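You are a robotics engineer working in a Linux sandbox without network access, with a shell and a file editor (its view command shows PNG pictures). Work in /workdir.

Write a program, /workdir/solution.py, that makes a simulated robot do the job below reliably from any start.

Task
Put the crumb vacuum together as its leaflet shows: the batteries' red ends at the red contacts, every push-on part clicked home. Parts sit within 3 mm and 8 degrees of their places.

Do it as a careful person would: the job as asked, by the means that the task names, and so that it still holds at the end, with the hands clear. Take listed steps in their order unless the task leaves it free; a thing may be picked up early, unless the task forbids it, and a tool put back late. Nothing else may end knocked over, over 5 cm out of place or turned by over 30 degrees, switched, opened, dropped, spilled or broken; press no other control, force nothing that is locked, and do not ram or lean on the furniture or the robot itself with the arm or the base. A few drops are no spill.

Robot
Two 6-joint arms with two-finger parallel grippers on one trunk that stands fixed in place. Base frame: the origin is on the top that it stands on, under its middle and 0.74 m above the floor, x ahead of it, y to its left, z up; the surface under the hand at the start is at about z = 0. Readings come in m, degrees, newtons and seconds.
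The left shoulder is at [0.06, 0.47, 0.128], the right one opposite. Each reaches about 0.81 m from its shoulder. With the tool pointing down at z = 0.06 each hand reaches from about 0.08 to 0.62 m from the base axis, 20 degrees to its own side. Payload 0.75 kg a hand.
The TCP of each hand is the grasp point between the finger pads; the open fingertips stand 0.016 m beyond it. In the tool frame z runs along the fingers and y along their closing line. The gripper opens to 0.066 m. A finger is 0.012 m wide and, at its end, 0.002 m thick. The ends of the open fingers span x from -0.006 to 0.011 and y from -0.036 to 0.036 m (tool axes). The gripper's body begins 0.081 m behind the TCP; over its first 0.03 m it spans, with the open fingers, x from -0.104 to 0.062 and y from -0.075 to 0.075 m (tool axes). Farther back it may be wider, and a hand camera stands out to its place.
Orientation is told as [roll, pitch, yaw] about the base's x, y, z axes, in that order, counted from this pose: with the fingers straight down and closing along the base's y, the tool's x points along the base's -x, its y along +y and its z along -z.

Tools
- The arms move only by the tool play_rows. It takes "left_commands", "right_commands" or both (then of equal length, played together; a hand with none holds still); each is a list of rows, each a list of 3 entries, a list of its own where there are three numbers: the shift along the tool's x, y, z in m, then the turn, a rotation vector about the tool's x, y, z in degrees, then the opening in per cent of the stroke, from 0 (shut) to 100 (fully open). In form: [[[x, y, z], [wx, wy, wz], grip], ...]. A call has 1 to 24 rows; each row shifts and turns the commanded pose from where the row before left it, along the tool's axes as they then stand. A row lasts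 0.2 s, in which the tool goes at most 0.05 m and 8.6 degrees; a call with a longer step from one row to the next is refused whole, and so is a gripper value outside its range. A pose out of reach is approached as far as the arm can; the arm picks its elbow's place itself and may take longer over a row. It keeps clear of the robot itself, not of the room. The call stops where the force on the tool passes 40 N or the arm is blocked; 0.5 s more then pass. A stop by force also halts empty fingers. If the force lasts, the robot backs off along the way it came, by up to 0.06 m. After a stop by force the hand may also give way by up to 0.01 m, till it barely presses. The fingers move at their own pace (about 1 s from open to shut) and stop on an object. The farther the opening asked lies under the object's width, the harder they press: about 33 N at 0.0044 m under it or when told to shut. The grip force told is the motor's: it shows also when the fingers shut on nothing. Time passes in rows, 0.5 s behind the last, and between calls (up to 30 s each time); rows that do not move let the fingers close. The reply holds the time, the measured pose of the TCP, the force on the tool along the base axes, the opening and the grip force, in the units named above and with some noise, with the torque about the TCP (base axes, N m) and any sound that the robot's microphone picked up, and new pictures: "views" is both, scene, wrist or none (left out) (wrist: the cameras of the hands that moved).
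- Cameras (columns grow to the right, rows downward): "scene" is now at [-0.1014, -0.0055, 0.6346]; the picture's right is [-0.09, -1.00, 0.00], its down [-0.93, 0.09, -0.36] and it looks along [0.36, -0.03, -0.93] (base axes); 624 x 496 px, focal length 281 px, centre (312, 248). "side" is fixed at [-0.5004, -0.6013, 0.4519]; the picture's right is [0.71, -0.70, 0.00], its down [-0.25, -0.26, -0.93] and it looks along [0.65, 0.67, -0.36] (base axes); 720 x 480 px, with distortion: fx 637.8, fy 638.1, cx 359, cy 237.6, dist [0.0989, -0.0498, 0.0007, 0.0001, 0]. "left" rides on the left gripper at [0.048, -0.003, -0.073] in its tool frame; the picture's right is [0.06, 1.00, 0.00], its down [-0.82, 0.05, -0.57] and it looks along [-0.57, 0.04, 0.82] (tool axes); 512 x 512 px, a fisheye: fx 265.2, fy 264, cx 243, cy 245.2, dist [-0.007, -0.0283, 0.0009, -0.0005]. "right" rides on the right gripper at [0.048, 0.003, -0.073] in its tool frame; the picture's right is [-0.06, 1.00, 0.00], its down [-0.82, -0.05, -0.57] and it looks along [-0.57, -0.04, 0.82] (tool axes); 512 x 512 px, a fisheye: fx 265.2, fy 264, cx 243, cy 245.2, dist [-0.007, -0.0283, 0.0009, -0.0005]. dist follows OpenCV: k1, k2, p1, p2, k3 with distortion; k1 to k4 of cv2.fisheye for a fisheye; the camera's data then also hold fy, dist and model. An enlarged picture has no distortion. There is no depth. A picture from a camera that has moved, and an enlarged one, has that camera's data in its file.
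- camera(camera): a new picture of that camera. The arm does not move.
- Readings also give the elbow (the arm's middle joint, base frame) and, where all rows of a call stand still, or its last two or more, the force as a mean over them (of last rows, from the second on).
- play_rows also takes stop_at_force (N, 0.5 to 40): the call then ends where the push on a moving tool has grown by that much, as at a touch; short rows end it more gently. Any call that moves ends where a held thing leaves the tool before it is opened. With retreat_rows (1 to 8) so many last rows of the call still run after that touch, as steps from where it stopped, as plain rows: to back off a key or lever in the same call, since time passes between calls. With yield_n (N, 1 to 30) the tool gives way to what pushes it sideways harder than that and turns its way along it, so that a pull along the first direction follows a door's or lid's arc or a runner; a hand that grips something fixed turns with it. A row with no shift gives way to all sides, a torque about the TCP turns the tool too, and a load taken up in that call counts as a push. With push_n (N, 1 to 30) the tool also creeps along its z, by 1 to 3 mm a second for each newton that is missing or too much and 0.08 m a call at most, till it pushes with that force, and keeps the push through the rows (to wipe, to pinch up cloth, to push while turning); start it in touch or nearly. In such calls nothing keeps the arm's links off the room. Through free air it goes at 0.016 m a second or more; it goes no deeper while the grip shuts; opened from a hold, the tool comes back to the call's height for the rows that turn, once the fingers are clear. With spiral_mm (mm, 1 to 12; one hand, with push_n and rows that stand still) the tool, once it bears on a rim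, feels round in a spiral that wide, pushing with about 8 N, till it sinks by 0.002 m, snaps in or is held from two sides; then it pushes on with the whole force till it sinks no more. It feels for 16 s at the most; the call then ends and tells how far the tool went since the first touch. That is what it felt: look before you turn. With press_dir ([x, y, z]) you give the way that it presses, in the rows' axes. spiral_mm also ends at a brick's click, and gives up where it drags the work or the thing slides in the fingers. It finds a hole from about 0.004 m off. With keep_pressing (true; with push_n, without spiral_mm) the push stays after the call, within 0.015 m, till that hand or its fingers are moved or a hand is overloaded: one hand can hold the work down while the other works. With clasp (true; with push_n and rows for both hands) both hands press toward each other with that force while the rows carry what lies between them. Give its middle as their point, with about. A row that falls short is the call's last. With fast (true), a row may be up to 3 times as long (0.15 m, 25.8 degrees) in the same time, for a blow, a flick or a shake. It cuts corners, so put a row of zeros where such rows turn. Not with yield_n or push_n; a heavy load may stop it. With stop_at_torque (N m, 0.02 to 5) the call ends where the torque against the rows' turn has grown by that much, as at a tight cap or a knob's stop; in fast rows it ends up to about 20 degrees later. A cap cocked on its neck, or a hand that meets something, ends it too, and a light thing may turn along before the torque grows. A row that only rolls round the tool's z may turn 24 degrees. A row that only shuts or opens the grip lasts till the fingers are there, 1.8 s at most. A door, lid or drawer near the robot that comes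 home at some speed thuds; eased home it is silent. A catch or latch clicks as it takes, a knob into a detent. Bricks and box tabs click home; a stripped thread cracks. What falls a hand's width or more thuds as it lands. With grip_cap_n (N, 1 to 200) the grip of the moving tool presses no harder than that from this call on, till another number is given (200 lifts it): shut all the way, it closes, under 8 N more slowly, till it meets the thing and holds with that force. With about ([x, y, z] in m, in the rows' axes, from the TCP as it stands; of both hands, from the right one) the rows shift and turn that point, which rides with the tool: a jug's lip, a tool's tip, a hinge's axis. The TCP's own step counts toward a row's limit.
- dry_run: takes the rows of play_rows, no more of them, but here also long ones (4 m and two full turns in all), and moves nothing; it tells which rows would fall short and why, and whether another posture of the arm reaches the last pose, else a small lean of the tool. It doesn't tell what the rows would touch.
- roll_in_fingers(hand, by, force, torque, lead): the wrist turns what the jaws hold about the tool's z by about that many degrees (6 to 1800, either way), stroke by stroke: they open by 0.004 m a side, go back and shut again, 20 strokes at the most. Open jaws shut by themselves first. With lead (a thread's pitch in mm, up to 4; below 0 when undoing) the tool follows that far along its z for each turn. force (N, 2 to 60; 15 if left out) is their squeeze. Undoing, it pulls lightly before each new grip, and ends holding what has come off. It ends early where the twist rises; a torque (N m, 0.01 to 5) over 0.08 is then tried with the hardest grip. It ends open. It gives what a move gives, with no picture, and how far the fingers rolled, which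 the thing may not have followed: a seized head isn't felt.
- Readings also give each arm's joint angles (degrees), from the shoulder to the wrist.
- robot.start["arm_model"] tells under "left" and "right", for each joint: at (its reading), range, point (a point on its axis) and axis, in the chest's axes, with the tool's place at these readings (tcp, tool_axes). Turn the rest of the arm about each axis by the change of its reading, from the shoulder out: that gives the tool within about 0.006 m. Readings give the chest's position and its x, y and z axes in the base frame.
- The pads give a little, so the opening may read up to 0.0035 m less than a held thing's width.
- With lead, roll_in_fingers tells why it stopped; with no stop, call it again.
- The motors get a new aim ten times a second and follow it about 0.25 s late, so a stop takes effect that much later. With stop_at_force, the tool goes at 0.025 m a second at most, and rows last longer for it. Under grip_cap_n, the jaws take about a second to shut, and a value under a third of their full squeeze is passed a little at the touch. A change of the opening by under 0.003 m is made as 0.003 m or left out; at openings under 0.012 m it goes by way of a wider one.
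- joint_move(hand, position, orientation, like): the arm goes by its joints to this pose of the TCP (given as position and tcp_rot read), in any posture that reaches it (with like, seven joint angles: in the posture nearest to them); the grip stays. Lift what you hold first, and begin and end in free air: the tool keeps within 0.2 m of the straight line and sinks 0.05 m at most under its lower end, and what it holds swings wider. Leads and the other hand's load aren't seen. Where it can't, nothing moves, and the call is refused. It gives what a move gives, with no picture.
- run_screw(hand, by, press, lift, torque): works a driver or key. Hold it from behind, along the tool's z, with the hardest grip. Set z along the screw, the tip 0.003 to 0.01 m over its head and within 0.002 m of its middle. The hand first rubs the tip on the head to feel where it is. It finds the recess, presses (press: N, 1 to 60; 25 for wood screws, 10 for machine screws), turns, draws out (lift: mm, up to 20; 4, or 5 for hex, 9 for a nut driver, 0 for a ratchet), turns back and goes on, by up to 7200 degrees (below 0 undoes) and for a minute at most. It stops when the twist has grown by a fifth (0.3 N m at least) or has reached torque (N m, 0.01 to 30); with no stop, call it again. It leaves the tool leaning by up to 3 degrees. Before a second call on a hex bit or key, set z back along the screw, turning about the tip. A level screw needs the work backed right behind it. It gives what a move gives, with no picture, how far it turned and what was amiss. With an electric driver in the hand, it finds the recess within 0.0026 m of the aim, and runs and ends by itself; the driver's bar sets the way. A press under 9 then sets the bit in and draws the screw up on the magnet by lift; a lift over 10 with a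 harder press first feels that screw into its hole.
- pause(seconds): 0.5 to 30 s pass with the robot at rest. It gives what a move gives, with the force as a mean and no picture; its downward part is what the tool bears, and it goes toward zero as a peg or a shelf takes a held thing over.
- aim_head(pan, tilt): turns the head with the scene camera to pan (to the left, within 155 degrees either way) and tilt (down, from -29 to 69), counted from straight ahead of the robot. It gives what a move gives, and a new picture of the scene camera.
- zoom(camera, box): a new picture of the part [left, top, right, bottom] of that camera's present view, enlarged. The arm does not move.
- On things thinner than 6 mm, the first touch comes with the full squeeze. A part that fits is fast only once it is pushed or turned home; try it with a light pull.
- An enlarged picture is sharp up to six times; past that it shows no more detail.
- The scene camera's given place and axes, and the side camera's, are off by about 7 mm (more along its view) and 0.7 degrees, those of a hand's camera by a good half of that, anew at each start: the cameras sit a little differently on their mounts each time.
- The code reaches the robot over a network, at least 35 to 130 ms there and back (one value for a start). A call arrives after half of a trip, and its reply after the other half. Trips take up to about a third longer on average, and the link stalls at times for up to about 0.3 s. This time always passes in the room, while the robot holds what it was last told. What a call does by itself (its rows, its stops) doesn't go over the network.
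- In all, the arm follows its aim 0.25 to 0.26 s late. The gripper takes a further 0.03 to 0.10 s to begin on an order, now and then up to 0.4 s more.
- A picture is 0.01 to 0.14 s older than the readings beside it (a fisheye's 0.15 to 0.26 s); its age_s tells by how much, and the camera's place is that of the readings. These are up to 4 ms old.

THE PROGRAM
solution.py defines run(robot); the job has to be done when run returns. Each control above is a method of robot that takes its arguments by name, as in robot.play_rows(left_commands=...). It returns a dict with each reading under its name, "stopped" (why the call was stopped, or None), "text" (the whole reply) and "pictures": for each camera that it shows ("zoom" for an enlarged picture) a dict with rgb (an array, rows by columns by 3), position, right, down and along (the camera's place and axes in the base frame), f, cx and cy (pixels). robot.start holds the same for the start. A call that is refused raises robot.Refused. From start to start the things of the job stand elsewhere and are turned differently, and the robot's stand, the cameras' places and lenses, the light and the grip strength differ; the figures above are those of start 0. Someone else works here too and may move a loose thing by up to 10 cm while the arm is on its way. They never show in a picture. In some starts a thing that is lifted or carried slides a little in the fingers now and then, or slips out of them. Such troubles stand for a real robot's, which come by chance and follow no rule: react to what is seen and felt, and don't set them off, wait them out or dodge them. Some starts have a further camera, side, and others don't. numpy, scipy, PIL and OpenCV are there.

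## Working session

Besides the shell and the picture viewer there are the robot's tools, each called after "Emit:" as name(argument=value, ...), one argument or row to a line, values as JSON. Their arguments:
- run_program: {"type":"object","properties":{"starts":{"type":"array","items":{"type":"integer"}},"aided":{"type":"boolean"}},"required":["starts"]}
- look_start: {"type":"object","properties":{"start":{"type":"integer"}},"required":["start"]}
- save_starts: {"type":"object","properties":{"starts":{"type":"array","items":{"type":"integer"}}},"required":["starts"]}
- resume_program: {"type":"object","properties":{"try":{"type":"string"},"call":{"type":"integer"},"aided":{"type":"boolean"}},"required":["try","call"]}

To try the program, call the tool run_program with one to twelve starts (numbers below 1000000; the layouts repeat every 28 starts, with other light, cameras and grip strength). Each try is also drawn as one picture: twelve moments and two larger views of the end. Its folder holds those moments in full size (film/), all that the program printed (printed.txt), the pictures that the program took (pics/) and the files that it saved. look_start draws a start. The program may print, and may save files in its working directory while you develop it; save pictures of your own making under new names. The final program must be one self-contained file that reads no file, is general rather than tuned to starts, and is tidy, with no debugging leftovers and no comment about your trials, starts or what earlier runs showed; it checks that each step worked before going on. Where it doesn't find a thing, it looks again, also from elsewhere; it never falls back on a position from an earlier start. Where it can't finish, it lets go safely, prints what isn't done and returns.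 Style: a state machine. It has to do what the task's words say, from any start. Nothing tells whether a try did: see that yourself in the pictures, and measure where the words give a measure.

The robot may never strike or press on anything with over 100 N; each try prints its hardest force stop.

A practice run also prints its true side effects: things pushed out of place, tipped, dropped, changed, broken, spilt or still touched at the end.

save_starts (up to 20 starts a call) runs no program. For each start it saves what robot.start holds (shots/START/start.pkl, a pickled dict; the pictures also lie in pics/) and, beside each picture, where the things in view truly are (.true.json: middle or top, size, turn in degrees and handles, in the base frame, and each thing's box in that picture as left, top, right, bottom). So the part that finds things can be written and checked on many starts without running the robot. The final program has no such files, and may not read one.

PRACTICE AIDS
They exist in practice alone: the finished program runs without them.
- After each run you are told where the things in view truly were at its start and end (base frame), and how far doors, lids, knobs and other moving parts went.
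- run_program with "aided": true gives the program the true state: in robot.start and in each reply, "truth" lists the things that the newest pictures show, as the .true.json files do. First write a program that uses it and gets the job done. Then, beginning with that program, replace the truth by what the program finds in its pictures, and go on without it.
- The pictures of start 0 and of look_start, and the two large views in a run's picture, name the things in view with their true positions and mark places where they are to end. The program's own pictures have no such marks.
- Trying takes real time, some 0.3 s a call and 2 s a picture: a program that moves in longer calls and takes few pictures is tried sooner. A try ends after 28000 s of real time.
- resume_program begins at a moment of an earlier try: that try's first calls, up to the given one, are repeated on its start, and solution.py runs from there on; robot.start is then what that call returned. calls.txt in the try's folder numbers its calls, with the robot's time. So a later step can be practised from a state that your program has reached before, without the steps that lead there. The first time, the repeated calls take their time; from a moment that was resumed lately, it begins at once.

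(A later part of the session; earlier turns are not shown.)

```bash
cd /workdir && cat src/f_scene.py src/g_steps.py
```

```text
# ---------------------------------------------------------------- the scene

# Tints, as log ratios to the table's colour: brightness, red against green, blue against green;
# then how much the brightness varies.
ORANGE, RED = (-0.27, 0.46, -0.55, 0.25), (-0.5, 0.75, 0.04, 0.3)
BLUE, TEAL = (-0.4, -0.3, 0.45, 0.25), (-0.4, -0.77, 0.09, 0.25)
WHITE, GREY, DARK = (0.25, -0.03, 0.08, 0.15), (-0.33, -0.03, 0.11, 0.2), (-0.7, -0.05, 0.08, 0.45)
WORK_AREA = ((-0.07, 0.4), (-0.52, 0.46))
LEAFLET_ROOM = np.array([(0.4 + 0.7 * z, y, z) for y in np.arange(-0.24, 0.36, 0.02) for z in np.arange(0, 0.26, 0.02)])
ROBOT_FEET = ((0, 0), 0.05), ((0.06, 0.47), 0.07), ((0.06, -0.47), 0.07)       # middle and radius of each
SPACING = 0.05              # of the spots round which a part is sought
GOOD_FIT = 0.42


def grid(xs, ys, spacing):
    """Spots on the table between these bounds."""
    return np.array([(x, y, 0) for x in np.arange(*xs, spacing) + spacing / 2
                     for y in np.arange(*ys, spacing) + spacing / 2])


def in_work_area(point, radius):
    """Whether a part of this radius can stand at the point: in front of the leaflet and clear of the robot."""
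    return (all(low < value < high for value, (low, high) in zip(point, WORK_AREA))
            and all(apart(point, spot) > room + 0.8 * radius for spot, room in ROBOT_FEET))


def likeness(tones, tint):
    """How well tones, counted from the table's, agree with a tint: from 0 to 1."""
    told = np.stack([tones.mean(-1), tones[..., 0] - tones[..., 1], tones[..., 2] - tones[..., 1]], -1)
    spread = (tint[3], 0.04 + 0.25 * abs(tint[1]), 0.04 + 0.25 * abs(tint[2]))
    return np.exp(-0.5 * (((told - tint[:3]) / spread) ** 2).sum(-1))


def red_end_first(view, T, along, over):
    """The lying pose T, turned round if need be so that its axis points to where the view shows red:
    of two spots, so many mm along the axis either way and over it."""
    spots = np.array([[(-over, y, z) for y in (-2, 0, 2)] for z in (along, -along)]) * MM
    pixels = view.project(apply(T, spots))
    tones = view.sample(view.tone, pixels)
    front, back = np.mean((tones[..., 0] - tones[..., 1] - 0.25) * view.shows(pixels), 1)
    note('  red', front, back)  #DEV
    return T if front >= back else T @ pose(turn([1, 0, 0], 180))


def standing(shape):
    return shift(z=-shape.bottom)


def on_its_side(shape):
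    return lying(shape.radius * UP, 0) @ shift(z=-shape.middle[2])


def on_its_head(shape):
    return pose(turn([1, 0, 0], 180), shape.top * UP)


def every_way(rests):
    """The poses, and those of them that lie also turned all round."""
    return [upright((0, 0, 0), yaw) @ rest for rest in rests for yaw in range(0, 360, 8 if lies(rest) else 360)]


class Part:
    """A thing of the job.  patches: (tint, radius, height) of rings on it, in mm, by which it is told from
    others; usual: the ways in which it rests on a floor, the best first; fallen: further ways after a fall.
    T is where the head has it; not_at lists spots where a hand has tried for it in vain."""

    def __init__(self, name, shape, patches, usual=(standing,), fallen=()):
        self.name, self.shape, self.usual, self.fallen = name, shape, usual, fallen
        self.patches = [(tint, circle(r * MM, z * MM)) for tint, r, z in patches]
        self.surface = shape.surface()
        self.outer = shape.radius > 50 * MM     # it makes the vacuum's outside
        self.good_fit = GOOD_FIT + 0.08 * (shape.radius < 20 * MM)      # few edges are sooner matched by chance
        self.T, self.not_at, self.dropped_at = None, [], None

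    @property
    def rests(self):
        """The poses that it can take on a floor at the origin."""
        return [way(self.shape) for way in (self.usual if self.dropped_at is None else self.usual + self.fallen)]

    @property
    def lost(self):
        """Whether the head has no place for it, or has been wrong about it twice."""
        return self.T is None or len(self.not_at) > 1

    def middle(self, T=None):
        return apply(self.T if T is None else T, self.shape.middle)

    def top(self, T):
        return apply(T, self.surface)[:, 2].max()

    def overlaps(self, T, other):
        return apart(self.middle(T), other.middle()) < 0.8 * (self.shape.radius + other.shape.radius)


class Stack(Part):
    """The dust pot with what is built on it.  placed: each part's pose in the pot's frame."""

    def __init__(self, placed):
        parts = list(placed)
        *lower, upper = [part for part in parts if part.outer]
        shape = Assembly([(part.shape if part is upper else part.shape.turned, placed[part])
                          for part in lower + parts[parts.index(upper):]])
        super().__init__(parts[0].name, shape, [])
        self.placed = placed
        self.patches = [(tint, apply(placed[upper], ring)) for tint, ring in upper.patches]
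        self.surface = np.concatenate([apply(T, part.surface) for part, T in placed.items()])


class Scene:
    """What the head camera has seen of the table."""

    def __init__(self, robot):
        self.robot = robot
        self.lens = robot.start['pictures']['scene']
        self.views, self.trays = [], {}

    def zoom(self, xs, ys):
        whole = View(self.lens, camera_pose(self.lens))
        corners = whole.project([(x, y, z) for x in xs for y in ys for z in (0, 0.05)])
        box = np.clip([corners.min(0), corners.max(0)], 0, (whole.width - 1, whole.height - 1))
        picture = self.robot.zoom(camera='scene', box=[int(b) for b in box.ravel()])['pictures']['zoom']
        return View(picture, camera_pose(picture))

    def photograph(self):
        """Takes enlarged pictures of the table's middle and sides, and finds the trays in them."""
        xs, (right, left) = WORK_AREA
        self.views = [self.zoom(xs, ys) for ys in ((-0.22, 0.22), (0.02, left), (right, -0.04))]
        for side, view, y in (('left', self.views[1], 0.24), ('right', self.views[2], -0.24)):
            starts = [upright((0.16, y, 0), yaw) for yaw in np.arange(-20, 20.1, 2)]
            found = best_of(fit(view, TRAYS[side], T, (10, 10, 0, 0, 3), reach=3 * MM)
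                            for T in best_matches(view, TRAYS[side], starts, 0.1))
            note('tray', side, found.support, found.T[:3, 3], heading(found.T[:, 0]))  #DEV
            if found.support > 0.3:
                self.trays[side] = found.T

    def floor(self, points):
        """The height of the table or tray under each point."""
        inside = [np.all(np.abs(apply(inverse(T), points)[..., :2]) < (0.133, 0.128), -1) for T in self.trays.values()]
        return TRAY_FLOOR * np.any([np.zeros(np.shape(points)[:-1], bool)] + inside, 0)

    def table_tone(self, view):
        """The table's colour, from the bare stretches between and beside the trays."""
        spots = grid((0.06, 0.34), (-0.46, 0.46), 0.01)
        pixels = view.project(spots[self.floor(spots) == 0])
        return np.median(view.sample(view.tone, pixels[view.shows(pixels)]), 0) if view.shows(pixels).any() else 0

    def find(self, part, views, others, spots, rests, slack=(10, 10, 1, 3, 0)):
        """The best fit of a part, in one of these poses, at any of the spots; but not where the others are
        or a hand has tried in vain.  The spots' heights count from the floor."""
        best, table = Fit(None), self.table_tone(views[0])
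        nearest = np.argmin([np.abs(view.project(spots)[:, 0] / view.width - 0.5) for view in views], 0)
        for k, view in enumerate(views):
            here = spots[(nearest == k) & view.shows(view.project(spots), -40)]
            for tint, ring in part.patches:
                if len(here):
                    window = (int((SPACING + 2 * ring[0, 0]) * view.pixels_per_metre(here.mean(0))),) * 2
                    amount = cv2.blur((likeness(view.tone - table, tint) > 0.3).astype(np.float32), window)
                    here = here[view.sample(amount, view.project(here + part.middle(rests[0]))) > 0.01]

            def wanted(T):
                tones = [(tint, view.sample(view.tone, view.project(apply(T, ring)))) for tint, ring in part.patches]
                return (in_work_area(part.middle(T), part.shape.radius)
                        and all(np.median(likeness(tone - table, tint)) > 0.1 for tint, tone in tones)
                        and all(apart(part.middle(T), spot) > 12 * MM for spot in part.not_at)
                        and not any(part.overlaps(T, other) for other in others))

            starts = [moved(rest, spot + self.floor(spot) * UP) for spot in here for rest in rests]
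            if starts:
                found = search(view, part.shape, starts, 0.6 * SPACING, slack, wanted=wanted)
                note('  find', part.name, k, len(here), found.support, found.T[:3, 3])  #DEV
                if found.support > best.support and wanted(found.T):
                    best = found
        return best

    def find_all(self, parts):
        """Gives each part its place, or None.  Where two claim one spot the surer and larger one keeps it."""
        spots, placed = grid(*WORK_AREA, SPACING), []
        fits = {part: self.find(part, self.views, placed, spots, every_way(part.rests)) for part in parts}
        while fits:
            part = max(fits, key=lambda part: fits[part].support + 5 * part.shape.radius)
            found = fits.pop(part)
            if found.support < GOOD_FIT:
                part.T = None
            elif any(part.overlaps(found.T, other) for other in placed):
                fits[part] = self.find(part, self.views, placed, spots, every_way(part.rests))
            else:
                part.T = found.T
                placed.append(part)
                note('  placed', part.name, found.support)  #DEV


# ---------------------------------------------------------------- the leaflet's steps

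ALL_ROUND = range(0, 360, 15)


def from_above(height, yaws=ALL_ROUND):
    """Poses of the tool in a standing part's frame, with the fingers' ends at a height in mm."""
    return [upright(height * MM * UP, yaw) @ pose(TOOL_DOWN) @ shift(*-TIP) for yaw in yaws]


def across(along, depth, yaw, lean=0):
    """A pose of the tool in a lying part's frame, with the fingers' ends so many mm along its axis and under
    it.  At yaw 0 the camera is toward the part's bottom; a lean takes the wrist away from the camera's side."""
    turned = pose(from_rpy([0, 0, yaw]) @ turn([0, 1, 0], lean), np.array([along, 0, -depth]) * MM)
    return inverse(lying((0, 0, 0), 0)) @ turned @ shift(*-TIP)


def slanting(along, depth, *leans):
    """Grips across a part, from all round it."""
    return [upright((0, 0, 0), yaw) @ across(along, depth, 0, lean) for lean in leans for yaw in ALL_ROUND]


def leaning(grips):
    """The grips with the wrist leant away from the camera's side, for a part that lies close to a shoulder."""
    return [grip @ pose(turn([0, 1, 0], lean), TIP - 6 * MM * np.sin(np.radians(lean)) * UP) @ shift(*-TIP)
            for lean in (12, 24) for grip in grips]


class Step:
    """One part put on its base.  Lengths are given in mm and forces in N.

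    seat: the part's pose in the base's frame; entry: how far over the seat it can first touch;
    grips: ways to hold it for fitting; spare: ways to hold it only to lay it down better;
    width: its thickness between the fingers; soft: whether it gives in a grip;
    force: how hard it may be pushed while held; short: how far over its seat it is let go;
    presses: ways to push it home with the fingertips, which then stand span apart; snaps: whether it clicks.
    """

    def __init__(self, part, base, seat, entry, grips, width, presses, span=0, spare=(), force=FULL_PUSH,
                 short=0, snaps=True, soft=False):
        self.part, self.base, self.seat, self.force, self.snaps, self.soft = part, base, seat, force, snaps, soft
        self.grips, self.spare, self.presses = grips, spare, presses
        self.entry, self.width, self.span, self.short = np.array([entry, width, span, short]) * MM


def leaflet():
    """The steps that build the vacuum, beginning with the dust pot that stands on the table."""
    pot = Part('dust pot', POT, [])
    valve = Part('inlet valve', VALVE, [(ORANGE, 8, 10)], fallen=(on_its_side, on_its_head))
    mesh = Part('mesh filter', FILTER, [(BLUE, 42.3, 8)])
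    housing = Part('fan housing', HOUSING, [(WHITE, 36, 12)])
    fan = Part('fan wheel', FAN, [(RED, 17, 5)])
    deck = Part('battery deck', DECK, [(GREY, 42, 14)])
    motor = Part('motor', MOTOR, [(DARK, 8, 12)], (on_its_side, standing), fallen=(on_its_head,))
    shell = Part('top shell', SHELL, [(TEAL, 36, 30)])
    button = Part('push button', BUTTON, [(WHITE, 4, 20)], fallen=(on_its_side,))
    level = [across(along, 4, yaw) for along in (13, 6, 20) for yaw in (0, 180)]
    by_the_ends = [across(13, -4, yaw) for yaw in (90, 270)]
    batteries = [
        Step(Part(name, BATTERY, [(RED, 2, 18), (DARK, 2, -8)], (on_its_side,)), deck,
             lying((sign * 28 * MM, 0, 20.9 * MM), sign * 90), 12, [across(16, 3, 0), across(-16, 3, 180)], 14,
             [across(0, -7, yaw) for yaw in (90, 270)], span=20, spare=[across(0, 3, yaw) for yaw in (0, 180)],
             force=3, snaps=False)
        for name, sign in (('first battery', 1), ('second battery', -1))]
    return [
        Step(pot, None, np.eye(4), 0, from_above(8), 22.2, []),
        Step(valve, pot, shift(z=12 * MM), 6, from_above(3), 29.6, from_above(10), span=14, force=9, soft=True,
             spare=slanting(6.5, 3, 38) + slanting(4.5, 3, -52)),
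        Step(mesh, pot, shift(z=29 * MM), 13, from_above(5, (0, 180)), 6, from_above(12), force=9, snaps=False),
        Step(housing, pot, shift(z=34 * MM), 8, from_above(13.3), 5, from_above(12), span=44),
        Step(fan, housing, shift(z=12 * MM), 10, from_above(11.5), 14.1, from_above(17), force=14, snaps=False),
        Step(deck, housing, shift(z=27 * MM), 5, from_above(17, (0, 180)), 31.2, from_above(13.9, (0, 180)), span=40),
        Step(motor, deck, shift(z=15 * MM), 18, slanting(18, 4, 30, 22) + from_above(18), 24, from_above(26),
             force=3, short=5, snaps=False, spare=level + by_the_ends + slanting(15, 3, -52)),
        *batteries,
        Step(shell, deck, shift(z=8 * MM), 6, from_above(40), 41.8, from_above(49.9), span=31),
        Step(button, shell, shift(z=38 * MM), 12, from_above(14), 22.9, from_above(20), force=14,
             spare=slanting(10, 3, 38))]
```

```bash
cd /workdir && cat src/h_bench.py
```

```text
# ---------------------------------------------------------------- the bench

PARKED = {side: pose(TOOL_DOWN, (0.27, y, 0.25)) for side, y in (('left', 0.42), ('right', -0.42))}
EASY_REACH, REACH = 0.51, 0.54      # from a shoulder to where its arm builds well, and where it still can
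SURE_FIT = 0.65
FINGER_ROOM = 5 * MM        # between each open finger and the part


def at_height(T, z):
    return moved(T, (z - T[2, 3]) * UP)


def levelled(T, shape, yaw, within=5):
    """A measured pose set level, unless it is really askew; a standing part is also spun to near the yaw."""
    if abs(tilt_of(T) - 90) < within:
        return lying(apply(T, shape.middle), heading(T[:, 2])) @ shift(*-shape.middle)
    spin = wrap(yaw - heading(T[:, 0]))
    if tilt_of(T) < 45:
        T = T @ upright((0, 0, 0), spin - wrap(spin, 180) * (shape.period == 180))
    return upright(T[:3, 3], heading(T[:, 0])) if tilt_of(T) < within else T


def easiest(options):
    """The poses among (cost, pose) pairs that can be had at all, the cheapest first."""
    return [T for cost, T in sorted(options, key=lambda option: option[0]) if np.isfinite(cost)]


class Bench:
    """What is known of the work, and the moves and measurements that the states share."""

    def __init__(self, robot):
        self.robot, self.scene = robot, Scene(robot)
        self.arms = [Arm(robot, side) for side in PARKED]
        self.arm = self.arms[0]                 # the one at work; the other is parked
        first, *self.todo = leaflet()
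        self.done = [first]
        self.stack = Stack({first.part: first.seat})
        self.site = np.eye(4)                   # the stack's pose, as the hand measures it
        self.found = None                       # the part's pose, as the hand measures it
        self.grip = self.held = None            # the tool's planned pose on the part; the part's on the tool

    @property
    def step(self):
        return self.todo[0]

    @property
    def part(self):
        return self.step.part

    @property
    def seat(self):
        return self.site @ self.stack.placed[self.step.base] @ self.step.seat

    def loose(self):
        return [step.part for step in self.todo if step.part.T is not None]

    def fallen(self):
        """The next part as (shape, pose) in a list, if it has been dropped and so may hide the stack."""
        return [(part.shape, moved(part.T, self.arm.drift)) for part in self.loose() if part.dropped_at is not None]

    def nearest_arm(self, point):
        return min(self.arms, key=lambda arm: apart(point, arm.chain.shoulder))

    def farthest(self, point):
        return max(apart(point, arm.chain.shoulder) for arm in self.arms)

    # ---- room to move

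    def obstacles(self, but=None):
        """Points on all that stands on the table, as the hand would measure them."""
        points = [apply(part.T, part.surface) + self.arm.drift for part in self.loose() if part is not but]
        points += [apply(T, TRAYS[side].surface()) + self.arm.drift for side, T in self.scene.trays.items()]
        if self.stack.T is not None and self.stack is not but:
            points.append(apply(self.site, self.stack.surface))
        return np.concatenate([LEAFLET_ROOM] + points)

    def lifted(self, tool, points, margin, spread):
        """The lowest pose, from this one straight up, at which the hand and its load clear the points."""
        points = points[np.hypot(*(points - tool[:3, 3])[:, :2].T) < 0.25]
        if self.held is not None:
            load = apply(tool @ self.held, self.part.surface)
            middle = load.mean(0)
            under = np.hypot(*(points - middle)[:, :2].T) < np.hypot(*(load - middle)[:, :2].T).max() + spread
            tool = moved(tool, max(points[under, 2].max(initial=TRAY_FLOOR) + margin - load[:, 2].min(), 0) * UP)
        while clearance(tool, self.arm.opening, points, spread) < margin:
            tool = moved(tool, 4 * MM * UP)
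        return tool

    def travel(self, goals, spread=20 * MM):
        """Goes to the first of the goals that can be reached, over all that is in the way but as low as is safe.
        spread: how far things near the goal may lie from where they are thought to be.  Gives the goal's number."""
        arm, points = self.arm, self.obstacles()
        for number, goal in enumerate(goals):
            goal = self.lifted(goal, points, 6 * MM, spread)
            try:
                line = [arm.goal] + [arm.chain.place(q + arm.offsets) for q in arm.course([goal], 0.04)]
            except Setback:
                continue
            needed = [self.lifted(T, points, 10 * MM, 20 * MM)[2, 3] for T in line]
            for least in (0, 0.12, 0.18):
                heights = [max(least, *needed[max(k - 1, 0):k + 2]) for k in range(len(line))]
                path = [at_height(T, z) for T, z in zip(line, heights)] + [goal]
                if arm.reaches(path):
                    arm.go(path[0], step=0.015)
                    arm.go(*path[1:], step=0.045, stay=True)
                    return number
        raise Setback(f'the {arm.side} hand has no way to its goal')

    def approach(self, tools, height):
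        """Goes to a height over the first of these poses of the tool that can be reached, and gives that pose."""
        return tools[self.travel((moved(tool, height * UP) for tool in tools), 0)]

    def hover(self, point, swing=0, lean=0, spread=20 * MM):
        """Brings the open hand over a point to look at it, turned as asked or as near to that as it can be."""
        arm = self.arm
        arm.opening = STROKE
        turns = [arm.facing(point, share * swing) @ turn([0, 1, 0], lean + more)
                 for more in (0, -20, 15, 30) for share in (1, 0.5, 0)[:3 if swing else 1]]
        self.travel((pose(R, point - R @ (0.01, 0, 0.056)) for R in turns), spread)

    def park(self):
        if np.abs(self.arm.goal - PARKED[self.arm.side]).max() > 0.05:
            self.travel([PARKED[self.arm.side]])

    def let_go(self):
        """Opens the fingers a little and draws them back."""
        arm = self.arm
        dev_release(self, 'before')  #DEV
        arm.open(self.step.width + (4 * MM if self.part.shape is BATTERY else 2 * FINGER_ROOM))
        self.found, self.held = arm.tool @ self.held, None
        self.part.T = moved(self.found, -arm.drift)
        dev_release(self, 'open')  #DEV
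        arm.lift_off(10 * MM)
        dev_release(self, 'lift')  #DEV
        arm.go(arm.goal @ shift(z=-0.022), step=6 * MM)
        dev_release(self, 'back')  #DEV

    def free_spots(self, spots, enough, but=None):
        """The spots, set on their floors: first those with enough room round them, then those with the most."""
        points = self.obstacles(but)
        room = KDTree(points[points[:, 2] > 2 * TRAY_FLOOR, :2]).query(np.array(spots)[:, :2])[0]
        spots = np.array(spots)[np.argsort(-np.minimum(room, enough), kind='stable')]
        return spots + self.scene.floor(spots - self.arm.drift)[:, None] * UP

    # ---- measuring with the hand's camera

    def measure(self, part, guesses, radius, slack, covers=(), wider=(), shapes=None):
        """The part's pose in a new picture.  It is sought within radius of the guesses, and then of the wider ones."""
        view = self.arm.look(part.middle(guesses[0]), part.shape.size + radius + 10 * MM * bool(wider))
        for starts, more in ((guesses, 0), (wider, 10 * MM)):
            if starts:
                found = best_of(search(view, shape, starts, radius + more, slack, covers, 6 + len(starts) // 8,
                                       doubts=(0.7, 0.55, 0.5)) for shape in shapes or [part.shape])
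                dev_fit(self.arm, part, view, starts[0], found, covers, (starts, radius + more, slack))  #DEV
                if found.support > (part.good_fit if radius > 20 * MM else GOOD_FIT):
                    return found.T
        raise Setback(f'the {part.name} is not where it was expected')

    def measure_part(self, radius, heights=(0,), covers=(), others=()):
        """Measures the next part where it rests, level or askew, or in one of some other poses.  The size of
        a lying part tells too little of its distance, so that is kept close to the heights given."""
        T, middle = self.found, self.part.middle(self.found)
        guesses = varied(T, middle, heights, [UP * yaw for yaw in (0, -8, 8)[:3 if lies(T) else 1]]) + list(others)
        T = self.measure(self.part, guesses, radius, (10, 10, 0.5 if lies(T) else 3, 3, 0), covers,
                         wider=varied(T, middle, (2, 7, 12), tilts(8, 17)))
        self.found = levelled(T, self.part.shape, heading(self.found[:, 0]))

    def measure_load(self):
        """Measures the part in the fingers, where it may have slid or swung."""
        arm, step, shapes = self.arm, self.step, None
        if step.soft:
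            shares = np.minimum(arm.width / step.width + np.arange(-0.01, 0.045, 0.01), 1)
            shapes = [step.part.shape.squashed(share) for share in np.unique(shares)]
            self.held = self.held @ upright((0, 0, 0), heading(inverse(self.held)[:, 1]) - 90)
        T, pads = arm.tool @ self.held, apply(arm.tool, TIP - 4 * MM * UP)
        swings = [arm.tool[:3, 1] * angle for angle in range(-40, 41, 8)]
        T = self.measure(step.part, varied(T, pads, (0, -3, 3)), 4 * MM, (3, 3, 3, 4, 0), shapes=shapes,
                         wider=varied(T, pads, (0, -4, -8), swings))
        self.held = inverse(arm.tool) @ T

    def measure_stack(self, radius, slack=(10, 10, 1.5, 0.7, 0), covers=(), heights=(0,)):
        """Measures what is built.  The tilt that it seems to have is kept: that is the hand's own error."""
        shape, yaw = self.stack.shape, heading(self.site[:, 0])
        guess = upright(apply(self.site, shape.top * UP) - shape.top * UP, yaw)
        T = self.measure(self.stack, varied(guess, shape.middle, heights), radius, slack, covers)
        spin = yaw - heading(T[:, 0])
        self.site = T @ upright((0, 0, 0), spin - wrap(spin, 180) * bool(shape.period))

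    def seek(self, part, point, others):
        """Looks down on a point for a part.  One that has been dropped may lie on other things, and askew."""
        self.hover(point, self.swing)
        view, points = self.arm.look(flat(point), 0.13), self.obstacles(part)
        spots = grid(*WORK_AREA, SPACING)
        spots = spots[np.linalg.norm(spots - flat(point), axis=1) < 0.14]
        found = self.scene.find(part, [view], others, spots, every_way(part.rests))
        if part.dropped_at is not None:
            near = KDTree(points[:, :2]).query_ball_point(spots[:, :2], part.shape.radius + SPACING / 2)
            spots = np.array([spot + z * UP for spot, under in zip(spots, near)
                              for z in np.arange(0, points[under, 2].max(initial=0) + 5 * MM, 8 * MM)])
            askew = varied(standing(part.shape), part.middle(standing(part.shape)), turns=tilts(15, 30, 45, 60, ways=12))
            for rests in (every_way(part.rests), askew):
                if found.support < SURE_FIT:
                    found = best_of([found, self.scene.find(part, [view], [], spots, rests, (10, 10, 5, 8, 0))])
        dev_fit(self.arm, part, view, np.eye(4), found, ()) if found.T is not None else None  #DEV
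        return found

    # ---- planning

    def grip_cost(self, tool, points):
        """How awkward it is to grip the next part with the tool so, among these points; infinite if impossible."""
        lean, slope = angle_between(tool[:3, 2], -UP), abs(angle_between(tool[:3, 1], UP) - 90)
        if lean > 65 or slope > 25 or apply(tool, BODY)[:, 2].min() < TRAY_FLOOR + 3 * MM:
            return np.inf
        room = clearance(tool, self.step.width + 2 * FINGER_ROOM, points) / MM
        if room < -2:
            return np.inf
        return self.arm.effort(tool) + slope / 3 + min(lean, abs(lean - 30)) / 15 - 3 * min(room, 5)

    def grasps(self, T, grips):
        """The tool's poses that grip the part at T clear of all else: the best first."""
        points = self.obstacles(self.part)
        return easiest((self.grip_cost(T @ grip, points), T @ grip) for grip in grips)

    def best_grasp(self, grips, fitting=False):
        """The best pose that grips the next part and that the arm reaches with room to spare, or None."""
        for tool in self.grasps(self.found, grips):
            nearer = moved(tool, 4 * MM * unit(flat(self.arm.chain.shoulder - tool[:3, 3])))
            fits = not fitting or self.placements(inverse(tool) @ self.found)
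            if fits and self.arm.reaches([moved(nearer, 0.04 * UP), nearer]):
                return tool
        return None

    def placements(self, held):
        """The tool's poses that put the part, so held, on its seat: the easiest first."""
        spins = [-heading(inverse(held)[:, 2])] if tilt_of(self.seat) > 45 else range(0, 360, 10)
        tools = [self.seat @ upright((0, 0, 0), spin) @ inverse(held) for spin in spins]
        return easiest((self.arm.effort(moved(tool, 0.03 * UP)), tool) for tool in tools)
```

```bash
cd /workdir && cat src/i_job.py; cat dev/hooks.py resume.py dev/drop.py dev/why.py
```

```text
# ---------------------------------------------------------------- the job

MOST_STATES = 120           # that one step of the leaflet may go through
MOST_PRESSES = 3
SWINGS = (0, 45, -45)       # the sides from which a thing is looked at, one after the other
LOOKOUTS = (0.26, 0.3), (0.24, 0.06), (0.08, 0.18), (0.05, 0.33)
# Where a part is aimed after it has missed its opening: mm along and across the camera's line of sight.
AIMS = np.array([(0, 0, 0), (0, 0, 0), (1.7, 0, 0), (-1.7, 0, 0), (0, 1.6, 0), (0, -1.6, 0), (3.2, 0, 0), (-3.2, 0, 0)]) * MM
SLANT_AIM = np.array([1.2, 0, 0]) * MM      # seen from the side, the stack seems nearer than it is


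class Job(Bench):
    """The state machine: each state is a method that returns the next one."""

    def __init__(self, robot):
        super().__init__(robot)
        self.sighted = False        # the hand has measured the stack since the head last looked
        self.astray = False         # the stack stands too far from an arm that has to build on it
        self.fitted = False         # the part has been let go on the stack
        self.felt = []              # how far it stood over its seat after each push with the fingertips
        self.states = self.setbacks = self.misses = self.looks = 0

    @property
    def swing(self):
        """After each setback the hand looks from another side."""
        return SWINGS[self.setbacks % len(SWINGS)]

    def run(self):
        state = self.prepare
        state = dev_job(self, state)  #DEV
        while state:
            self.states += 1
            if self.states > MOST_STATES:
                state = self.give_up
            state = dev_state(self, state)  #DEV
            try:
                state = state()
            except (Setback, self.robot.Refused) as trouble:
                print(f'Setback in "{state.__name__}": {trouble}')
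                dev_setback(state, trouble)  #DEV
                self.setbacks += 1
                state = self.recover

    # ---- getting the lie of the land

    def prepare(self):
        """Both hands go out of the head's view and learn how their cameras sit."""
        for arm in self.arms:
            arm.go(at_height(arm.goal, 0.25), PARKED[arm.side], step=0.045)
            arm.anchor()
            arm.find_fingers()
        return self.survey

    def survey(self):
        """The head finds the stack and the loose parts."""
        self.park()
        self.scene.photograph()
        self.scene.find_all([self.stack] + [step.part for step in self.todo])
        dev_survey(self)  #DEV
        self.sighted = False
        return self.plan

    def look_around(self):
        """The hands look from above for what the head hasn't found: first where it was dropped, if it was."""
        missing = self.part if self.part.lost else self.stack
        others = [part for part in self.loose() + [self.stack] if part.T is not None and part is not missing]
        lookouts = [(self.arm, missing.dropped_at)] * (missing.dropped_at is not None)
        lookouts += [(arm, (x, y * np.sign(arm.chain.shoulder[1]))) for arm in self.arms for x, y in LOOKOUTS]
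        best, missing.T = Fit(None, missing.good_fit), None
        for arm, (x, y, *_) in lookouts:
            if best.support < SURE_FIT:
                if arm is not self.arm:
                    self.park()
                self.arm = arm
                found = self.seek(missing, np.array([x, y, 0.12]), others)
                if found.support > best.support:
                    best, missing.T = found, moved(found.T, -arm.drift)
        self.park()
        missing.not_at, self.sighted = [], False
        if missing.T is None:
            raise Setback(f'the {missing.name} is nowhere to be seen')
        return self.plan

    def plan(self):
        """Chooses the hand for the next step, and sees that it knows where the stack stands."""
        if not self.todo:
            return self.finish
        if self.stack.lost or self.part.lost:
            return self.survey if self.sighted else self.look_around
        arm, work = self.nearest_arm(self.part.middle()), self.locate
        place = self.site[:3, 3] if self.sighted else self.stack.middle()
        self.astray |= apart(place, arm.chain.shoulder) > REACH
        self.astray |= self.sighted and len(self.done) == 1 and self.farthest(place) > EASY_REACH
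        if self.astray:
            arm, work = self.nearest_arm(self.stack.middle()), self.shift_stack
        if self.sighted:
            return work if arm is self.arm else self.survey
        self.arm, self.site = arm, upright(self.stack.T[:3, 3] + arm.drift, heading(self.site[:, 0]))
        return self.inspect if arm.calibrated else self.calibrate

    def calibrate(self):
        """The hand looks at the stack from several sides, to learn by how much its readings are off."""
        arm, top, sightings = self.arm, shift(z=self.stack.shape.top), []
        radius, heights = 0.045, (0, -5, 5, -10, 10, -15, 15)
        across = np.cross(UP, unit(flat(self.site[:3, 3] - arm.chain.shoulder)))
        for swing, lean, aside in ((self.swing, 0, 0), (-55, 0, 0), (50, 0, 0), (0, -20, 0), (0, 0, 45), (0, 0, -45)):
            self.stack.not_at.append(self.stack.middle())
            self.hover((self.site @ top)[:3, 3] + aside * MM * across, swing, lean)
            self.measure_stack(radius, (10, 10, 10, 4, 0), heights=heights)
            self.stack.not_at.clear()
            sightings.append((arm.joints, inverse(arm.tool) @ self.site @ top))
            arm.learn(sightings, (self.stack.T @ top)[:3, 3])
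            self.site = arm.tool @ sightings[-1][1] @ inverse(top)
            radius, heights = 0.012, (0, -4, 4)
        arm.calibrated = True
        return self.inspect

    def inspect(self):
        """The hand measures the stack from straight above."""
        before = self.site
        self.hover(apply(before, self.stack.shape.top * UP), self.swing)
        self.measure_stack(0.035, covers=self.fallen(), heights=(0, -4, 4))
        self.arm.drift = flat((self.site - self.stack.T)[:3, 3])
        self.sighted = apart(before[:3, 3], self.site[:3, 3]) < 8 * MM
        return self.plan if self.sighted else self.inspect

    def shift_stack(self):
        """Takes the stack by its uppermost middle part and slides it to where both hands reach it."""
        arm, step = self.arm, [step for step in self.done if tilt_of(step.seat) < 45][-1]
        spots = [spot for spot in grid((0.12, 0.26), (-0.03, 0.03), 0.005) if self.farthest(spot) < EASY_REACH - 0.012]
        spots.sort(key=lambda spot: apart(spot, self.site[:3, 3]))
        way = flat(self.free_spots(spots, 0.075, but=self.stack)[0] - self.site[:3, 3])
        T = self.site @ self.stack.placed[step.part]
        if step.part.shape.period == 180:
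            T = self.measure(step.part, [T], 3 * MM, (3, 3, 1.5, 1, 0))
        tools = [T @ grip for grip in step.grips if angle_between(grip[:3, 2], -UP) < 5]
        tool = self.approach(easiest((arm.effort(tool), tool) for tool in tools), 0.035)
        arm.open(step.width + 2 * FINGER_ROOM)
        arm.glide(tool)
        arm.shut(step.soft)
        arm.go(moved(tool, 2 * MM * UP), moved(tool, way + 2 * MM * UP), moved(tool, way), step=4 * MM, stay=True)
        arm.open(step.width + 2 * FINGER_ROOM)
        arm.rise(0.035)
        self.site, self.astray = moved(self.site, way), False
        return self.survey

    # ---- one step of the leaflet

    def locate(self):
        """The hand measures the next part from above, and looks again if the head had it the wrong way round."""
        arm, step, part = self.arm, self.step, self.part
        self.found = before = moved(part.T, arm.drift)
        spot = flat(part.middle(before))
        point = spot + part.top(before) * UP
        tools = self.grasps(before, step.grips) or self.grasps(before, step.spare) or [pose(arm.facing(point))]
        part.not_at.append(part.middle())
        self.hover(point, wrap(heading(-tools[0][:, 0]) - heading(point - arm.chain.shoulder) + self.swing))
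        rests = every_way(part.rests)
        floor = self.scene.floor(part.middle()) if part.dropped_at is None else apply(before, part.surface)[:, 2].min()
        self.measure_part(0.025, (0,) if lies(before) else (0, -4, 4),
                          others=[moved(rest, spot + floor * UP) for rest in rests if len(rests) > 1])
        part.not_at.clear()
        if part.shape is BATTERY:
            self.found = red_end_first(arm.look(), self.found, 17, 7)
        arm.drift = flat(part.middle(self.found) - part.middle())
        part.T = moved(self.found, -arm.drift)
        return self.locate if angle_between(self.found[:3, 2], before[:3, 2]) > 30 else self.pick

    def pick(self):
        """Grips the part, in a way that lets it be fitted if there is one, and lifts it."""
        arm, step, part = self.arm, self.step, self.part
        for grips, then in ((step.grips, self.carry), (step.spare, self.put_down),
                            (leaning([*step.spare, *step.grips]), self.put_down)):
            tool = self.best_grasp(grips, fitting=then == self.carry)
            if tool is not None:
                break
        else:
            raise Setback(f'the fingers cannot get at the {part.name}')
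        self.grip = inverse(self.found) @ tool
        over = moved(tool, (part.top(self.found) - apply(tool, TIP)[2] + 14 * MM) * UP)
        arm.go(at_height(over, max(over[2, 3], arm.goal[2, 3] - 0.01)), over, step=0.02, stay=True)
        self.measure_part(4 * MM, covers=[(self.stack.shape, self.site)])
        arm.open(step.width + 2 * FINGER_ROOM)
        arm.glide(self.found @ self.grip)
        note('  at grip', (arm.tool - self.found @ self.grip)[:3, 3] / MM, arm.force)  #DEV
        arm.shut(step.soft)
        note('  width', arm.width / MM)  #DEV
        if not step.width / 2 < arm.width < step.width + 2.5 * MM:
            part.not_at += [part.middle(self.found) - arm.drift] * (arm.width < step.width)
            raise Setback(f'the fingers missed the {part.name}')
        self.held = inverse(arm.tool) @ self.found
        self.held[1, 3] -= apply(self.held, self.grip[:3, 3])[1]
        part.T, arm.clicked, self.misses, self.felt = None, False, 0, []
        arm.rise(0.02, step=5 * MM)
        self.measure_load()
        return then

    def carry(self):
        """Takes the part over its seat and measures the two against each other.  A wide part would hide the
        stack, so it is held to the one side and to the other."""
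        arm, step, top, seen = self.arm, self.step, self.stack.shape.top * UP, []
        for aside in ((-19, 46, 0), (-19, -46, 0)) if self.part.shape.radius > 40 * MM else ((0, 0, 0),):
            self.travel((moved(tool, (step.entry + 20 * MM) * UP + flat(tool[:3, :3] @ aside) * MM)
                         for tool in self.placements(self.held)), 0)
            self.measure_load()
            level = angle_between(arm.tool[:3, 2], -UP) > 45
            self.measure_stack(5 * MM, (4, 4, 4, 3, 0) if level else (3, 3, 1.5, 0.7, 0),
                               [(self.part.shape, arm.tool @ self.held)])
            seen.append(apply(self.site, top))
        self.site = moved(self.site, np.mean(seen, 0) - seen[-1])
        return self.insert

    def insert(self):
        """Lowers the part into its seat and pushes it as hard as the grip allows.  If it misses the opening it
        is lifted again and aimed a little differently."""
        arm, step = self.arm, self.step
        tools = self.placements(self.held)
        if not tools or self.misses == len(AIMS) or angle_between(self.held[2, :3], self.grip[:3, 2]) > 25:
            raise Setback(f'the {self.part.name} does not go in as it is held')
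        tool = max(tools, key=lambda tool: np.sum(tool[:3, :3] * arm.goal[:3, :3]))
        aim = AIMS[self.misses] + SLANT_AIM * (angle_between(tool[:3, 2], -UP) > 45)
        tool = moved(tool, turn(UP, heading(tool[:, 1]) + 90) @ aim)
        point = apply(self.held, self.part.shape.bottom * UP * (tilt_of(step.seat) < 45))
        inside = step.entry - step.short - 3 * MM
        arm.go(at_height(tool, arm.goal[2, 3]), step=0.008, stay=True)
        arm.glide(moved(tool, (step.entry + 2 * MM) * self.site[:3, 2]), point)
        self.fitted = True
        left = arm.push(moved(tool, step.short * UP), point, step.force, inside, 0 if step.short else 1.5 * MM)
        note('  left', left / MM, arm.clicked)  #DEV
        if left > inside:
            self.fitted, self.misses = False, self.misses + 1
            arm.rise(0.015, step=5 * MM)
            return self.carry
        self.let_go()
        return self.check

    def check(self):
        """Looks how the part sits.  It is done once it has clicked, or lies flush if it has no catch."""
        arm, step, part = self.arm, self.step, self.part
        swing, radius, before = SWINGS[self.looks], (6 + 10 * self.looks) * MM, self.site
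        self.looks += 1
        self.hover(flat(part.middle(self.found)) + part.top(self.found) * UP, swing, spread=0)
        if not part.outer:
            self.measure_stack(radius, covers=[(part.shape, self.found)])
        over = (part.middle(self.found) - part.middle(self.seat))[2]
        seated = moved(self.found, flat((self.site - before)[:3, 3]) - over * UP)
        self.found = levelled(seated, part.shape, heading(self.found[:, 0]))
        self.measure_part(radius, np.arange(0, max(over / MM, 0) + 4, 3), [(self.stack.shape, self.site)])
        self.looks = 0
        off = part.middle(self.found) - part.middle(self.seat)
        askew = angle_between(self.found[:3, 2], self.seat[:3, 2])
        note('  sits', off / MM, askew)  #DEV
        entered = askew < 5 and off[2] < step.entry - 2 * MM and np.hypot(*off[:2]) < (8 if part.outer else 3.5) * MM
        flush = off[2] < 1.5 * MM or min(self.felt, default=1) < 2.5 * MM
        if step.snaps and arm.clicked or entered and flush and (not step.snaps or len(self.felt) == MOST_PRESSES):
            return self.accept
        if entered and len(self.felt) < MOST_PRESSES:
            return self.press
        print(f'The {part.name} is not in its seat and is taken up again.')
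        self.lose()
        return self.pick

    def press(self):
        """Pushes the part home with the fingertips."""
        arm, step = self.arm, self.step
        off = self.part.middle(self.found) - self.part.middle(self.seat)
        T = moved(self.found if self.part.outer else self.seat, -off[2] * UP * self.part.outer)
        tools, proud = easiest((arm.effort(T @ way), T @ way) for way in step.presses), max(off[2], 0)
        arm.opening = step.span
        tool = self.approach(tools, proud + 20 * MM)
        arm.open(step.span)
        arm.glide(moved(tool, (proud + 2.5 * MM) * UP))
        left = arm.push(tool, TIP, FULL_PUSH if step.snaps else 6, beyond=5 * MM)
        note('  left', left / MM, arm.clicked)  #DEV
        if left <= -5 * MM and not arm.clicked:
            self.lose()
            raise Setback(f'the fingers do not feel the {self.part.name}')
        self.felt.append(left)
        self.found = moved(self.found, (max(left, 0) - proud) * UP)
        arm.rise(0.02, step=6 * MM)
        return self.check

    def accept(self):
        """Counts the part as built in."""
        step, part, T = self.step, self.part, self.stack.T
        if step.snaps and not self.arm.clicked:
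            print(f'The {part.name} sits flush after a firm push, but no click was heard.')
        place = self.stack.placed[step.base] @ step.seat
        if part.outer:
            self.site = self.found @ inverse(place)
        self.stack = Stack({**self.stack.placed, part: place})
        self.stack.T = T
        self.done.append(self.todo.pop(0))
        self.fitted, self.states, self.setbacks, self.looks = False, 0, 0, 0
        if part.outer:
            self.measure_stack(4 * MM)
        if part.shape in (DECK, MOTOR):
            view = self.arm.look()
            for later in (later for later in self.todo if later.part.shape is BATTERY):
                deck = self.site @ self.stack.placed[later.base]
                later.seat = inverse(deck) @ red_end_first(view, deck @ later.seat, 27.3, 4)
        return self.plan

    # ---- when something goes wrong

    def lose(self):
        """Takes the part to have fallen from where it was last seen."""
        self.part.dropped_at, self.part.T, self.fitted = self.part.middle(self.found), None, False

    def recover(self):
        """Gets the hand clear and goes on from what it then holds and sees."""
        arm, dropped = self.arm, False
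        arm.ease()
        if self.held is not None:
            arm.shut(self.step.soft)
            if arm.width < self.step.width / 2:
                self.found, self.held, dropped = arm.tool @ self.held, None, not self.fitted
            elif self.fitted:
                self.let_go()
        if self.held is None and not arm.opening:
            arm.open(arm.width + 6 * MM)
        arm.rise(0.025)
        if self.fitted and self.looks < len(SWINGS):
            return self.check
        if self.fitted and arm.clicked:
            return self.accept
        self.sighted, self.looks = False, 0
        if dropped or self.fitted:
            self.lose()
            return self.look_around
        if self.held is not None:
            return self.put_down
        return self.survey if all(arm.mount is not None for arm in self.arms) else self.prepare

    def put_down(self):
        """Lays the part on a new, free spot, in the best way that its grip allows and turned so that it can be
        gripped well."""
        arm, step, part = self.arm, self.step, self.part
        shoulder, points = arm.chain.shoulder, self.obstacles()
        spots = [spot for spot in grid((0.08, 0.3), (0.1, 0.36), 0.02) * (1, np.sign(shoulder[1]), 1)
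                 if apart(spot, part.middle(self.found)) > 0.03]
        spots.sort(key=lambda spot: abs(apart(spot, shoulder) - 0.3))
        spots, tools = self.free_spots(spots, part.shape.size + 0.025)[:12:3], []
        for rest, grip in itertools.product(part.rests, (inverse(self.held), self.grip)):
            rest = rest @ upright((0, 0, 0), -heading(grip[:, 2]))
            places = [upright(spot, yaw) @ rest for spot in spots for yaw in ALL_ROUND]
            tools += easiest((self.grip_cost(T @ grip, points) + 2 * min(self.grip_cost(T @ step.grips[0], points), 50),
                              T @ grip) for T in places)
        tool = self.approach(tools, 0.02)
        with contextlib.suppress(Setback):      # held up early, it rests on something all the same
            arm.glide(moved(tool, 2.5 * MM * UP))
            arm.push(tool, TIP, 3)
        self.let_go()
        return self.plan if self.sighted else self.survey

    def give_up(self):
        """Sets down what is held, takes the hand away and tells what is left."""
        arm = self.arm
        for action in (lambda: self.held is None or arm.push(at_height(arm.goal, 0), TIP, 3),
                       lambda: self.held is None or self.let_go(), self.park):
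            with contextlib.suppress(Setback, self.robot.Refused):
                action()
        print('Not done:', ', '.join(step.part.name for step in self.todo) or 'taking the hands away')

    def finish(self):
        self.park()
        print('The crumb vacuum is put together.')


def run(robot):
    Job(robot).run()


import pickle, sys, time, traceback
np.set_printoptions(precision=2, suppress=True, linewidth=170)
DEV = dict(log=[], fits=[], truth={}, t=0.0, n=0, surveys=[], snaps=[])
LOG = open('log.txt', 'w')
def note(*a, loud=False):
    dev_flush()
    line = ' '.join(str(np.round(x, 3)) if isinstance(x, (float, np.floating)) else str(x) for x in a)
    LOG.write(line + '\n'); LOG.flush()
    if loud: print(line)
def dev_read(arm, reply):
    DEV['t'] = reply['time']
    cmd = getattr(arm, 'command', None)
    DEV['log'].append((arm.side, reply['time'], None if cmd is None else arm.chain.solve(cmd, arm.joints), arm.joints, arm.force, reply[arm.side + '_moment'], arm.width, DEV.get('state')))
    if cmd is not None: DEV.setdefault('lag', []).append((arm.side, reply['time'], sys._getframe(3).f_code.co_name, sys._getframe(4).f_code.co_name, arm.aim, arm.sense, DEV['log'][-1][2], arm.joints))
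    extra = [l for l in reply['text'].split('\n') if not l.startswith(('time', 'left_', 'right_', 'chest', 'head', 'left joints', 'right joints', 'truth')) and l.strip()]
    if extra and reply['time'] > 0 and extra != ['heard: snap']: note('  TEXT', DEV['t'], ' | '.join(extra)[:300])
class Spy:
    def __init__(s, r): s.r = r
    def __getattr__(s, k):
        f = getattr(s.r, k)
        if not callable(f) or k == 'Refused': return f
        def g(**kw):
            out = f(**kw); DEV['n'] += 1
            if out.get('pictures'): DEV['pic'] = list(out['pictures'].values())[0]
            t = out.get('truth')
            if t: DEV['truth'] = t['things'] if isinstance(t, dict) else t
            return out
        return g
RESUME = None
def dev_pack(x, job):
    if isinstance(x, Stack): return ('#stack', (dev_pack(x.placed, job), x.T))
    if isinstance(x, Arm): return ('#arm', x.side)
    if isinstance(x, Part): return ('#part', x.name)
    if isinstance(x, Step): return ('#step', x.part.name)
    if isinstance(x, dict): return ('#dict', [(dev_pack(k, job), dev_pack(v, job)) for k, v in x.items()])
    if isinstance(x, (list, tuple)): return type(x)(dev_pack(v, job) for v in x)
    return x.copy() if isinstance(x, np.ndarray) else x
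def dev_unpack(x, parts, steps):
    if isinstance(x, tuple) and len(x) == 2 and isinstance(x[0], str) and x[0][:1] == '#':
        if x[0] == '#dict': return {dev_unpack(k, parts, steps): dev_unpack(v, parts, steps) for k, v in x[1]}
        if x[0] == '#stack':
            st = Stack(dev_unpack(x[1][0], parts, steps)); st.T = x[1][1]; return st
        if x[0] == '#arm': return next(a for a in DEV['job'].arms if a.side == x[1])
        return (parts if x[0] == '#part' else steps)[x[1]]
    if isinstance(x, (list, tuple)): return type(x)(dev_unpack(v, parts, steps) for v in x)
    return x
def dev_snapshot(job, state):
    keep = lambda o, skip: dev_pack({k: v for k, v in vars(o).items() if k not in skip}, job)
    return dict(state=state.__name__, call=DEV['n'], t=DEV['t'], job=keep(job, ('robot', 'scene', 'arms')), scene=keep(job.scene, ('robot', 'lens', 'views')),
                arms=[keep(a, ('robot', 'chain', 'lens')) for a in job.arms], parts={n: keep(p, ('name', 'shape', 'usual', 'fallen', 'patches', 'surface', 'outer')) for n, p in DEV['parts'].items()})
def dev_job(job, state):
    DEV['job'] = job; steps = {s.part.name: s for s in job.done + job.todo}; parts = DEV['parts'] = {n: s.part for n, s in steps.items()}
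    if RESUME is None: return state
    snap = RESUME['snap']; put = lambda o, d: vars(o).update(dev_unpack(d, parts, steps))
    put(job, snap['job']); put(job.scene, snap['scene']); DEV['n'], DEV['t'] = snap['call'], snap['t']
    for a, d in zip(job.arms, snap['arms']): put(a, d)
    for n, d in snap['parts'].items(): put(parts[n], d)
    return getattr(job, globals().get('RESUME_STATE') or snap['state'])
def dev_state(job, state):
    DEV['state'] = state.__name__; DEV['snaps'].append(dev_snapshot(job, state))
    note('== [%d] %s %s t=%.0f call=%d cpu=%.0f' % (len(DEV['snaps']) - 1, state.__name__, job.todo[0].part.name if job.todo else '', DEV['t'], DEV['n'], time.process_time()))
    return (lambda: None) if len(job.done) > STOP else state
def dev_setback(state, trouble):
    note('!! SETBACK', state.__name__, trouble, '@', ' < '.join('%s:%d' % (f.name, f.lineno) for f in traceback.extract_tb(trouble.__traceback__)[:0:-1]))
def true_of(part, near):
    c = [t for t in DEV['truth'] if part.name.split()[-1] in t['name'] and 'centre' in t]
    return min(c, key=lambda t: np.linalg.norm(np.array(t['centre']) - near)) if c else None
def dev_shape(shape):
    if isinstance(shape, Assembly): return [(dev_shape(s), T) for s, T in shape.members]
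    for k, v in globals().items():
        if isinstance(v, Shape) and v is shape: return k
        if isinstance(v, Shape) and v.turned is shape: return k + '.turned'
def dev_fit(arm, part, view, guess, found, covers, how=None):
    shape = part.shape
    t = true_of(part, part.middle(found.T))
    DEV['fits'].append(dict(name=part.name, state=DEV['state'], jpg=cv2.imencode('.jpg', view.rgb, [cv2.IMWRITE_JPEG_QUALITY, 95])[1], pic={k: v for k, v in DEV['pic'].items() if k != 'rgb'}, T=view.T, hidden=np.packbits(view.hidden), guess=guess, found=found.T, support=found.support, shape=dev_shape(shape), covers=[(dev_shape(s), T) for s, T in covers], tool=arm.tool, truth=t, how=how))
    note('  fit#%d' % (len(DEV['fits']) - 1), part.name, 'sup %.2f n %d' % (found.support, found.count), 'at', (part.middle(found.T) / MM).round(1), 'd', ((part.middle(found.T) - part.middle(guess)) / MM).round(1), 'tilt %.1f' % tilt_of(found.T), *(('true', np.array(t['centre']) / MM, t['tilt']) if t else ()))
def dev_survey(job):
    DEV['surveys'].append([dict(jpg=cv2.imencode('.jpg', v.rgb, [cv2.IMWRITE_JPEG_QUALITY, 95])[1], f=v.f[0], cx=v.c[0], cy=v.c[1], position=v.eye, right=v.T[:3, 0], down=v.T[:3, 1], along=v.T[:3, 2]) for v in job.scene.views])
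    for p in [job.stack] + [s.part for s in job.todo]: note('  head', p.name, None if p.T is None else p.middle() / MM)
def dev_release(job, what):
    if job.part.shape is BATTERY and DEV['truth']:
        job.robot.camera(camera=job.arm.side); p = job.arm.tool[:3, 3]
        b = true_of(job.part, p); d = [t for t in DEV['truth'] if 'deck' in t['name']]
        if b and d: note('  release', what, 'tool', p / MM, 'bat', np.array(b['centre']) / MM, b['yaw'], 'deck', np.array(d[0]['centre']) / MM, d[0]['yaw'])
TRACE = []
def dev_flush():
    if TRACE: line = ' '.join(TRACE); TRACE.clear(); note('   ', line)
def dev_glide(arm, miss, behind, round_):
    TRACE.append('%s%.1f(%.1f,%.1f|%.0f)' % ('' if TRACE else 'glide ', -miss[2] / MM, -miss @ round_ / MM, -miss @ np.cross(round_, UP) / MM, behind / MM))
def dev_push(arm, goal, point, F):
    e = (apply(arm.tool, point) - apply(goal, point)) / MM
    if TRACE and TRACE[0].startswith('glide'): dev_flush()
    TRACE.append('%sF%d:%.1f(%.1f,%.1f|%.0fN)%s' % ('' if TRACE else 'push ', F, e[2], e[0], e[1], arm.force[2], '!' * arm.clicked))
_run = run
def run(robot):
    spy = Spy(robot)
    if RESUME: spy.start = RESUME['start']
    start = dict(spy.start); start['pictures'] = {k: dict(p, rgb=np.zeros_like(p['rgb'])) for k, p in start['pictures'].items() if k != 'side'}
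    try: _run(spy)
    except Exception: note(traceback.format_exc()[-600:], loud=True)
    finally:
        for k in ('job', 'pic', 'parts'): DEV.pop(k, None)
        DEV['start'] = start
        pickle.dump(DEV, open('data.pkl', 'wb'))
# resume.py run snapshot [python lines]: builds a dev solution that resumes there
import sys,pickle,glob,zlib,base64,subprocess
run=glob.glob('/workdir/runs/%s*'%sys.argv[1]); assert len(run)==1,run
d=pickle.load(open(run[0]+'/data.pkl','rb')); snap=d['snaps'][int(sys.argv[2])]
blob=base64.b64encode(zlib.compress(pickle.dumps(dict(snap=snap,start=d['start'])))).decode()
open('/workdir/v/resume.txt','w').write("import zlib,base64\nRESUME=pickle.loads(zlib.decompress(base64.b64decode('%s')))\n"%blob)
subprocess.run(['/workdir/build.sh']+sys.argv[3:]); open('/workdir/solution.py','a').write(open('/workdir/v/resume.txt').read())
print('try',run[0].split('/')[-1],'call',snap['call'],snap['state'],'t',snap['t'])
import os, random
RNG = random.Random(os.getpid() + int(time.time()))
DROPPED = set()
_follow = Arm.follow
def follow(arm, course, stay=False):
    job = DEV['job']
    if DEV.get('state') == 'carry' and job.part.name in DROP and job.part.name not in DROPPED and stay and len(course) > 3:
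        DROPPED.add(job.part.name)
        k = RNG.randrange(1, len(course) + 1)
        rows = []
        for n, q in enumerate(course[:k + 1]):
            if n >= k - 1: arm.opening = min(job.step.width + 12 * MM, STROKE)
            arm.aim = q; rows += arm.rows_to(arm.held_at(q))
        for n in range(0, len(rows), 24): arm.play(rows[n:n + 24])
        arm.robot.pause(seconds=2); arm.robot.camera(camera='scene')
        t = true_of(job.part, arm.tool[:3, 3])
        note('DROP', job.part.name, k, len(course), 'from', job.part.middle(arm.tool @ job.held) / MM, 'to', *((np.array(t['centre']) / MM, 'tilt', t['tilt']) if t else ()), 'stack', job.site[:2, 3] / MM)
        raise Setback('dropped for practice')
    return _follow(arm, course, stay)
Arm.follow = follow
exec(open('/workdir/dev/state.py').read())
j=at(sys.argv[1],int(sys.argv[2])); arm=j.arm; pts=j.obstacles(j.part)
print(j.part.name,j.part.middle(j.found)/MM,tilt_of(j.found),arm.side)
for name,grips in (('grips',j.step.grips),('spare',j.step.spare)):
  for g in grips:
    t=j.found@g; lean=angle_between(t[:3,2],-UP); slope=abs(angle_between(t[:3,1],UP)-90)
    if lean<66 and slope<26:
        q=arm.chain.posture(t)
        print(name,'lean %.0f slope %.0f toward %.0f body %.0f room %.0f'%(lean,slope,heading(t[:3,2]),apply(t,BODY)[:,2].min()/MM,clearance(t,j.step.width+2*FINGER_ROOM,pts)/MM),None if q is None else q.round(0),'cost %.1f'%j.grip_cost(t,pts))
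```

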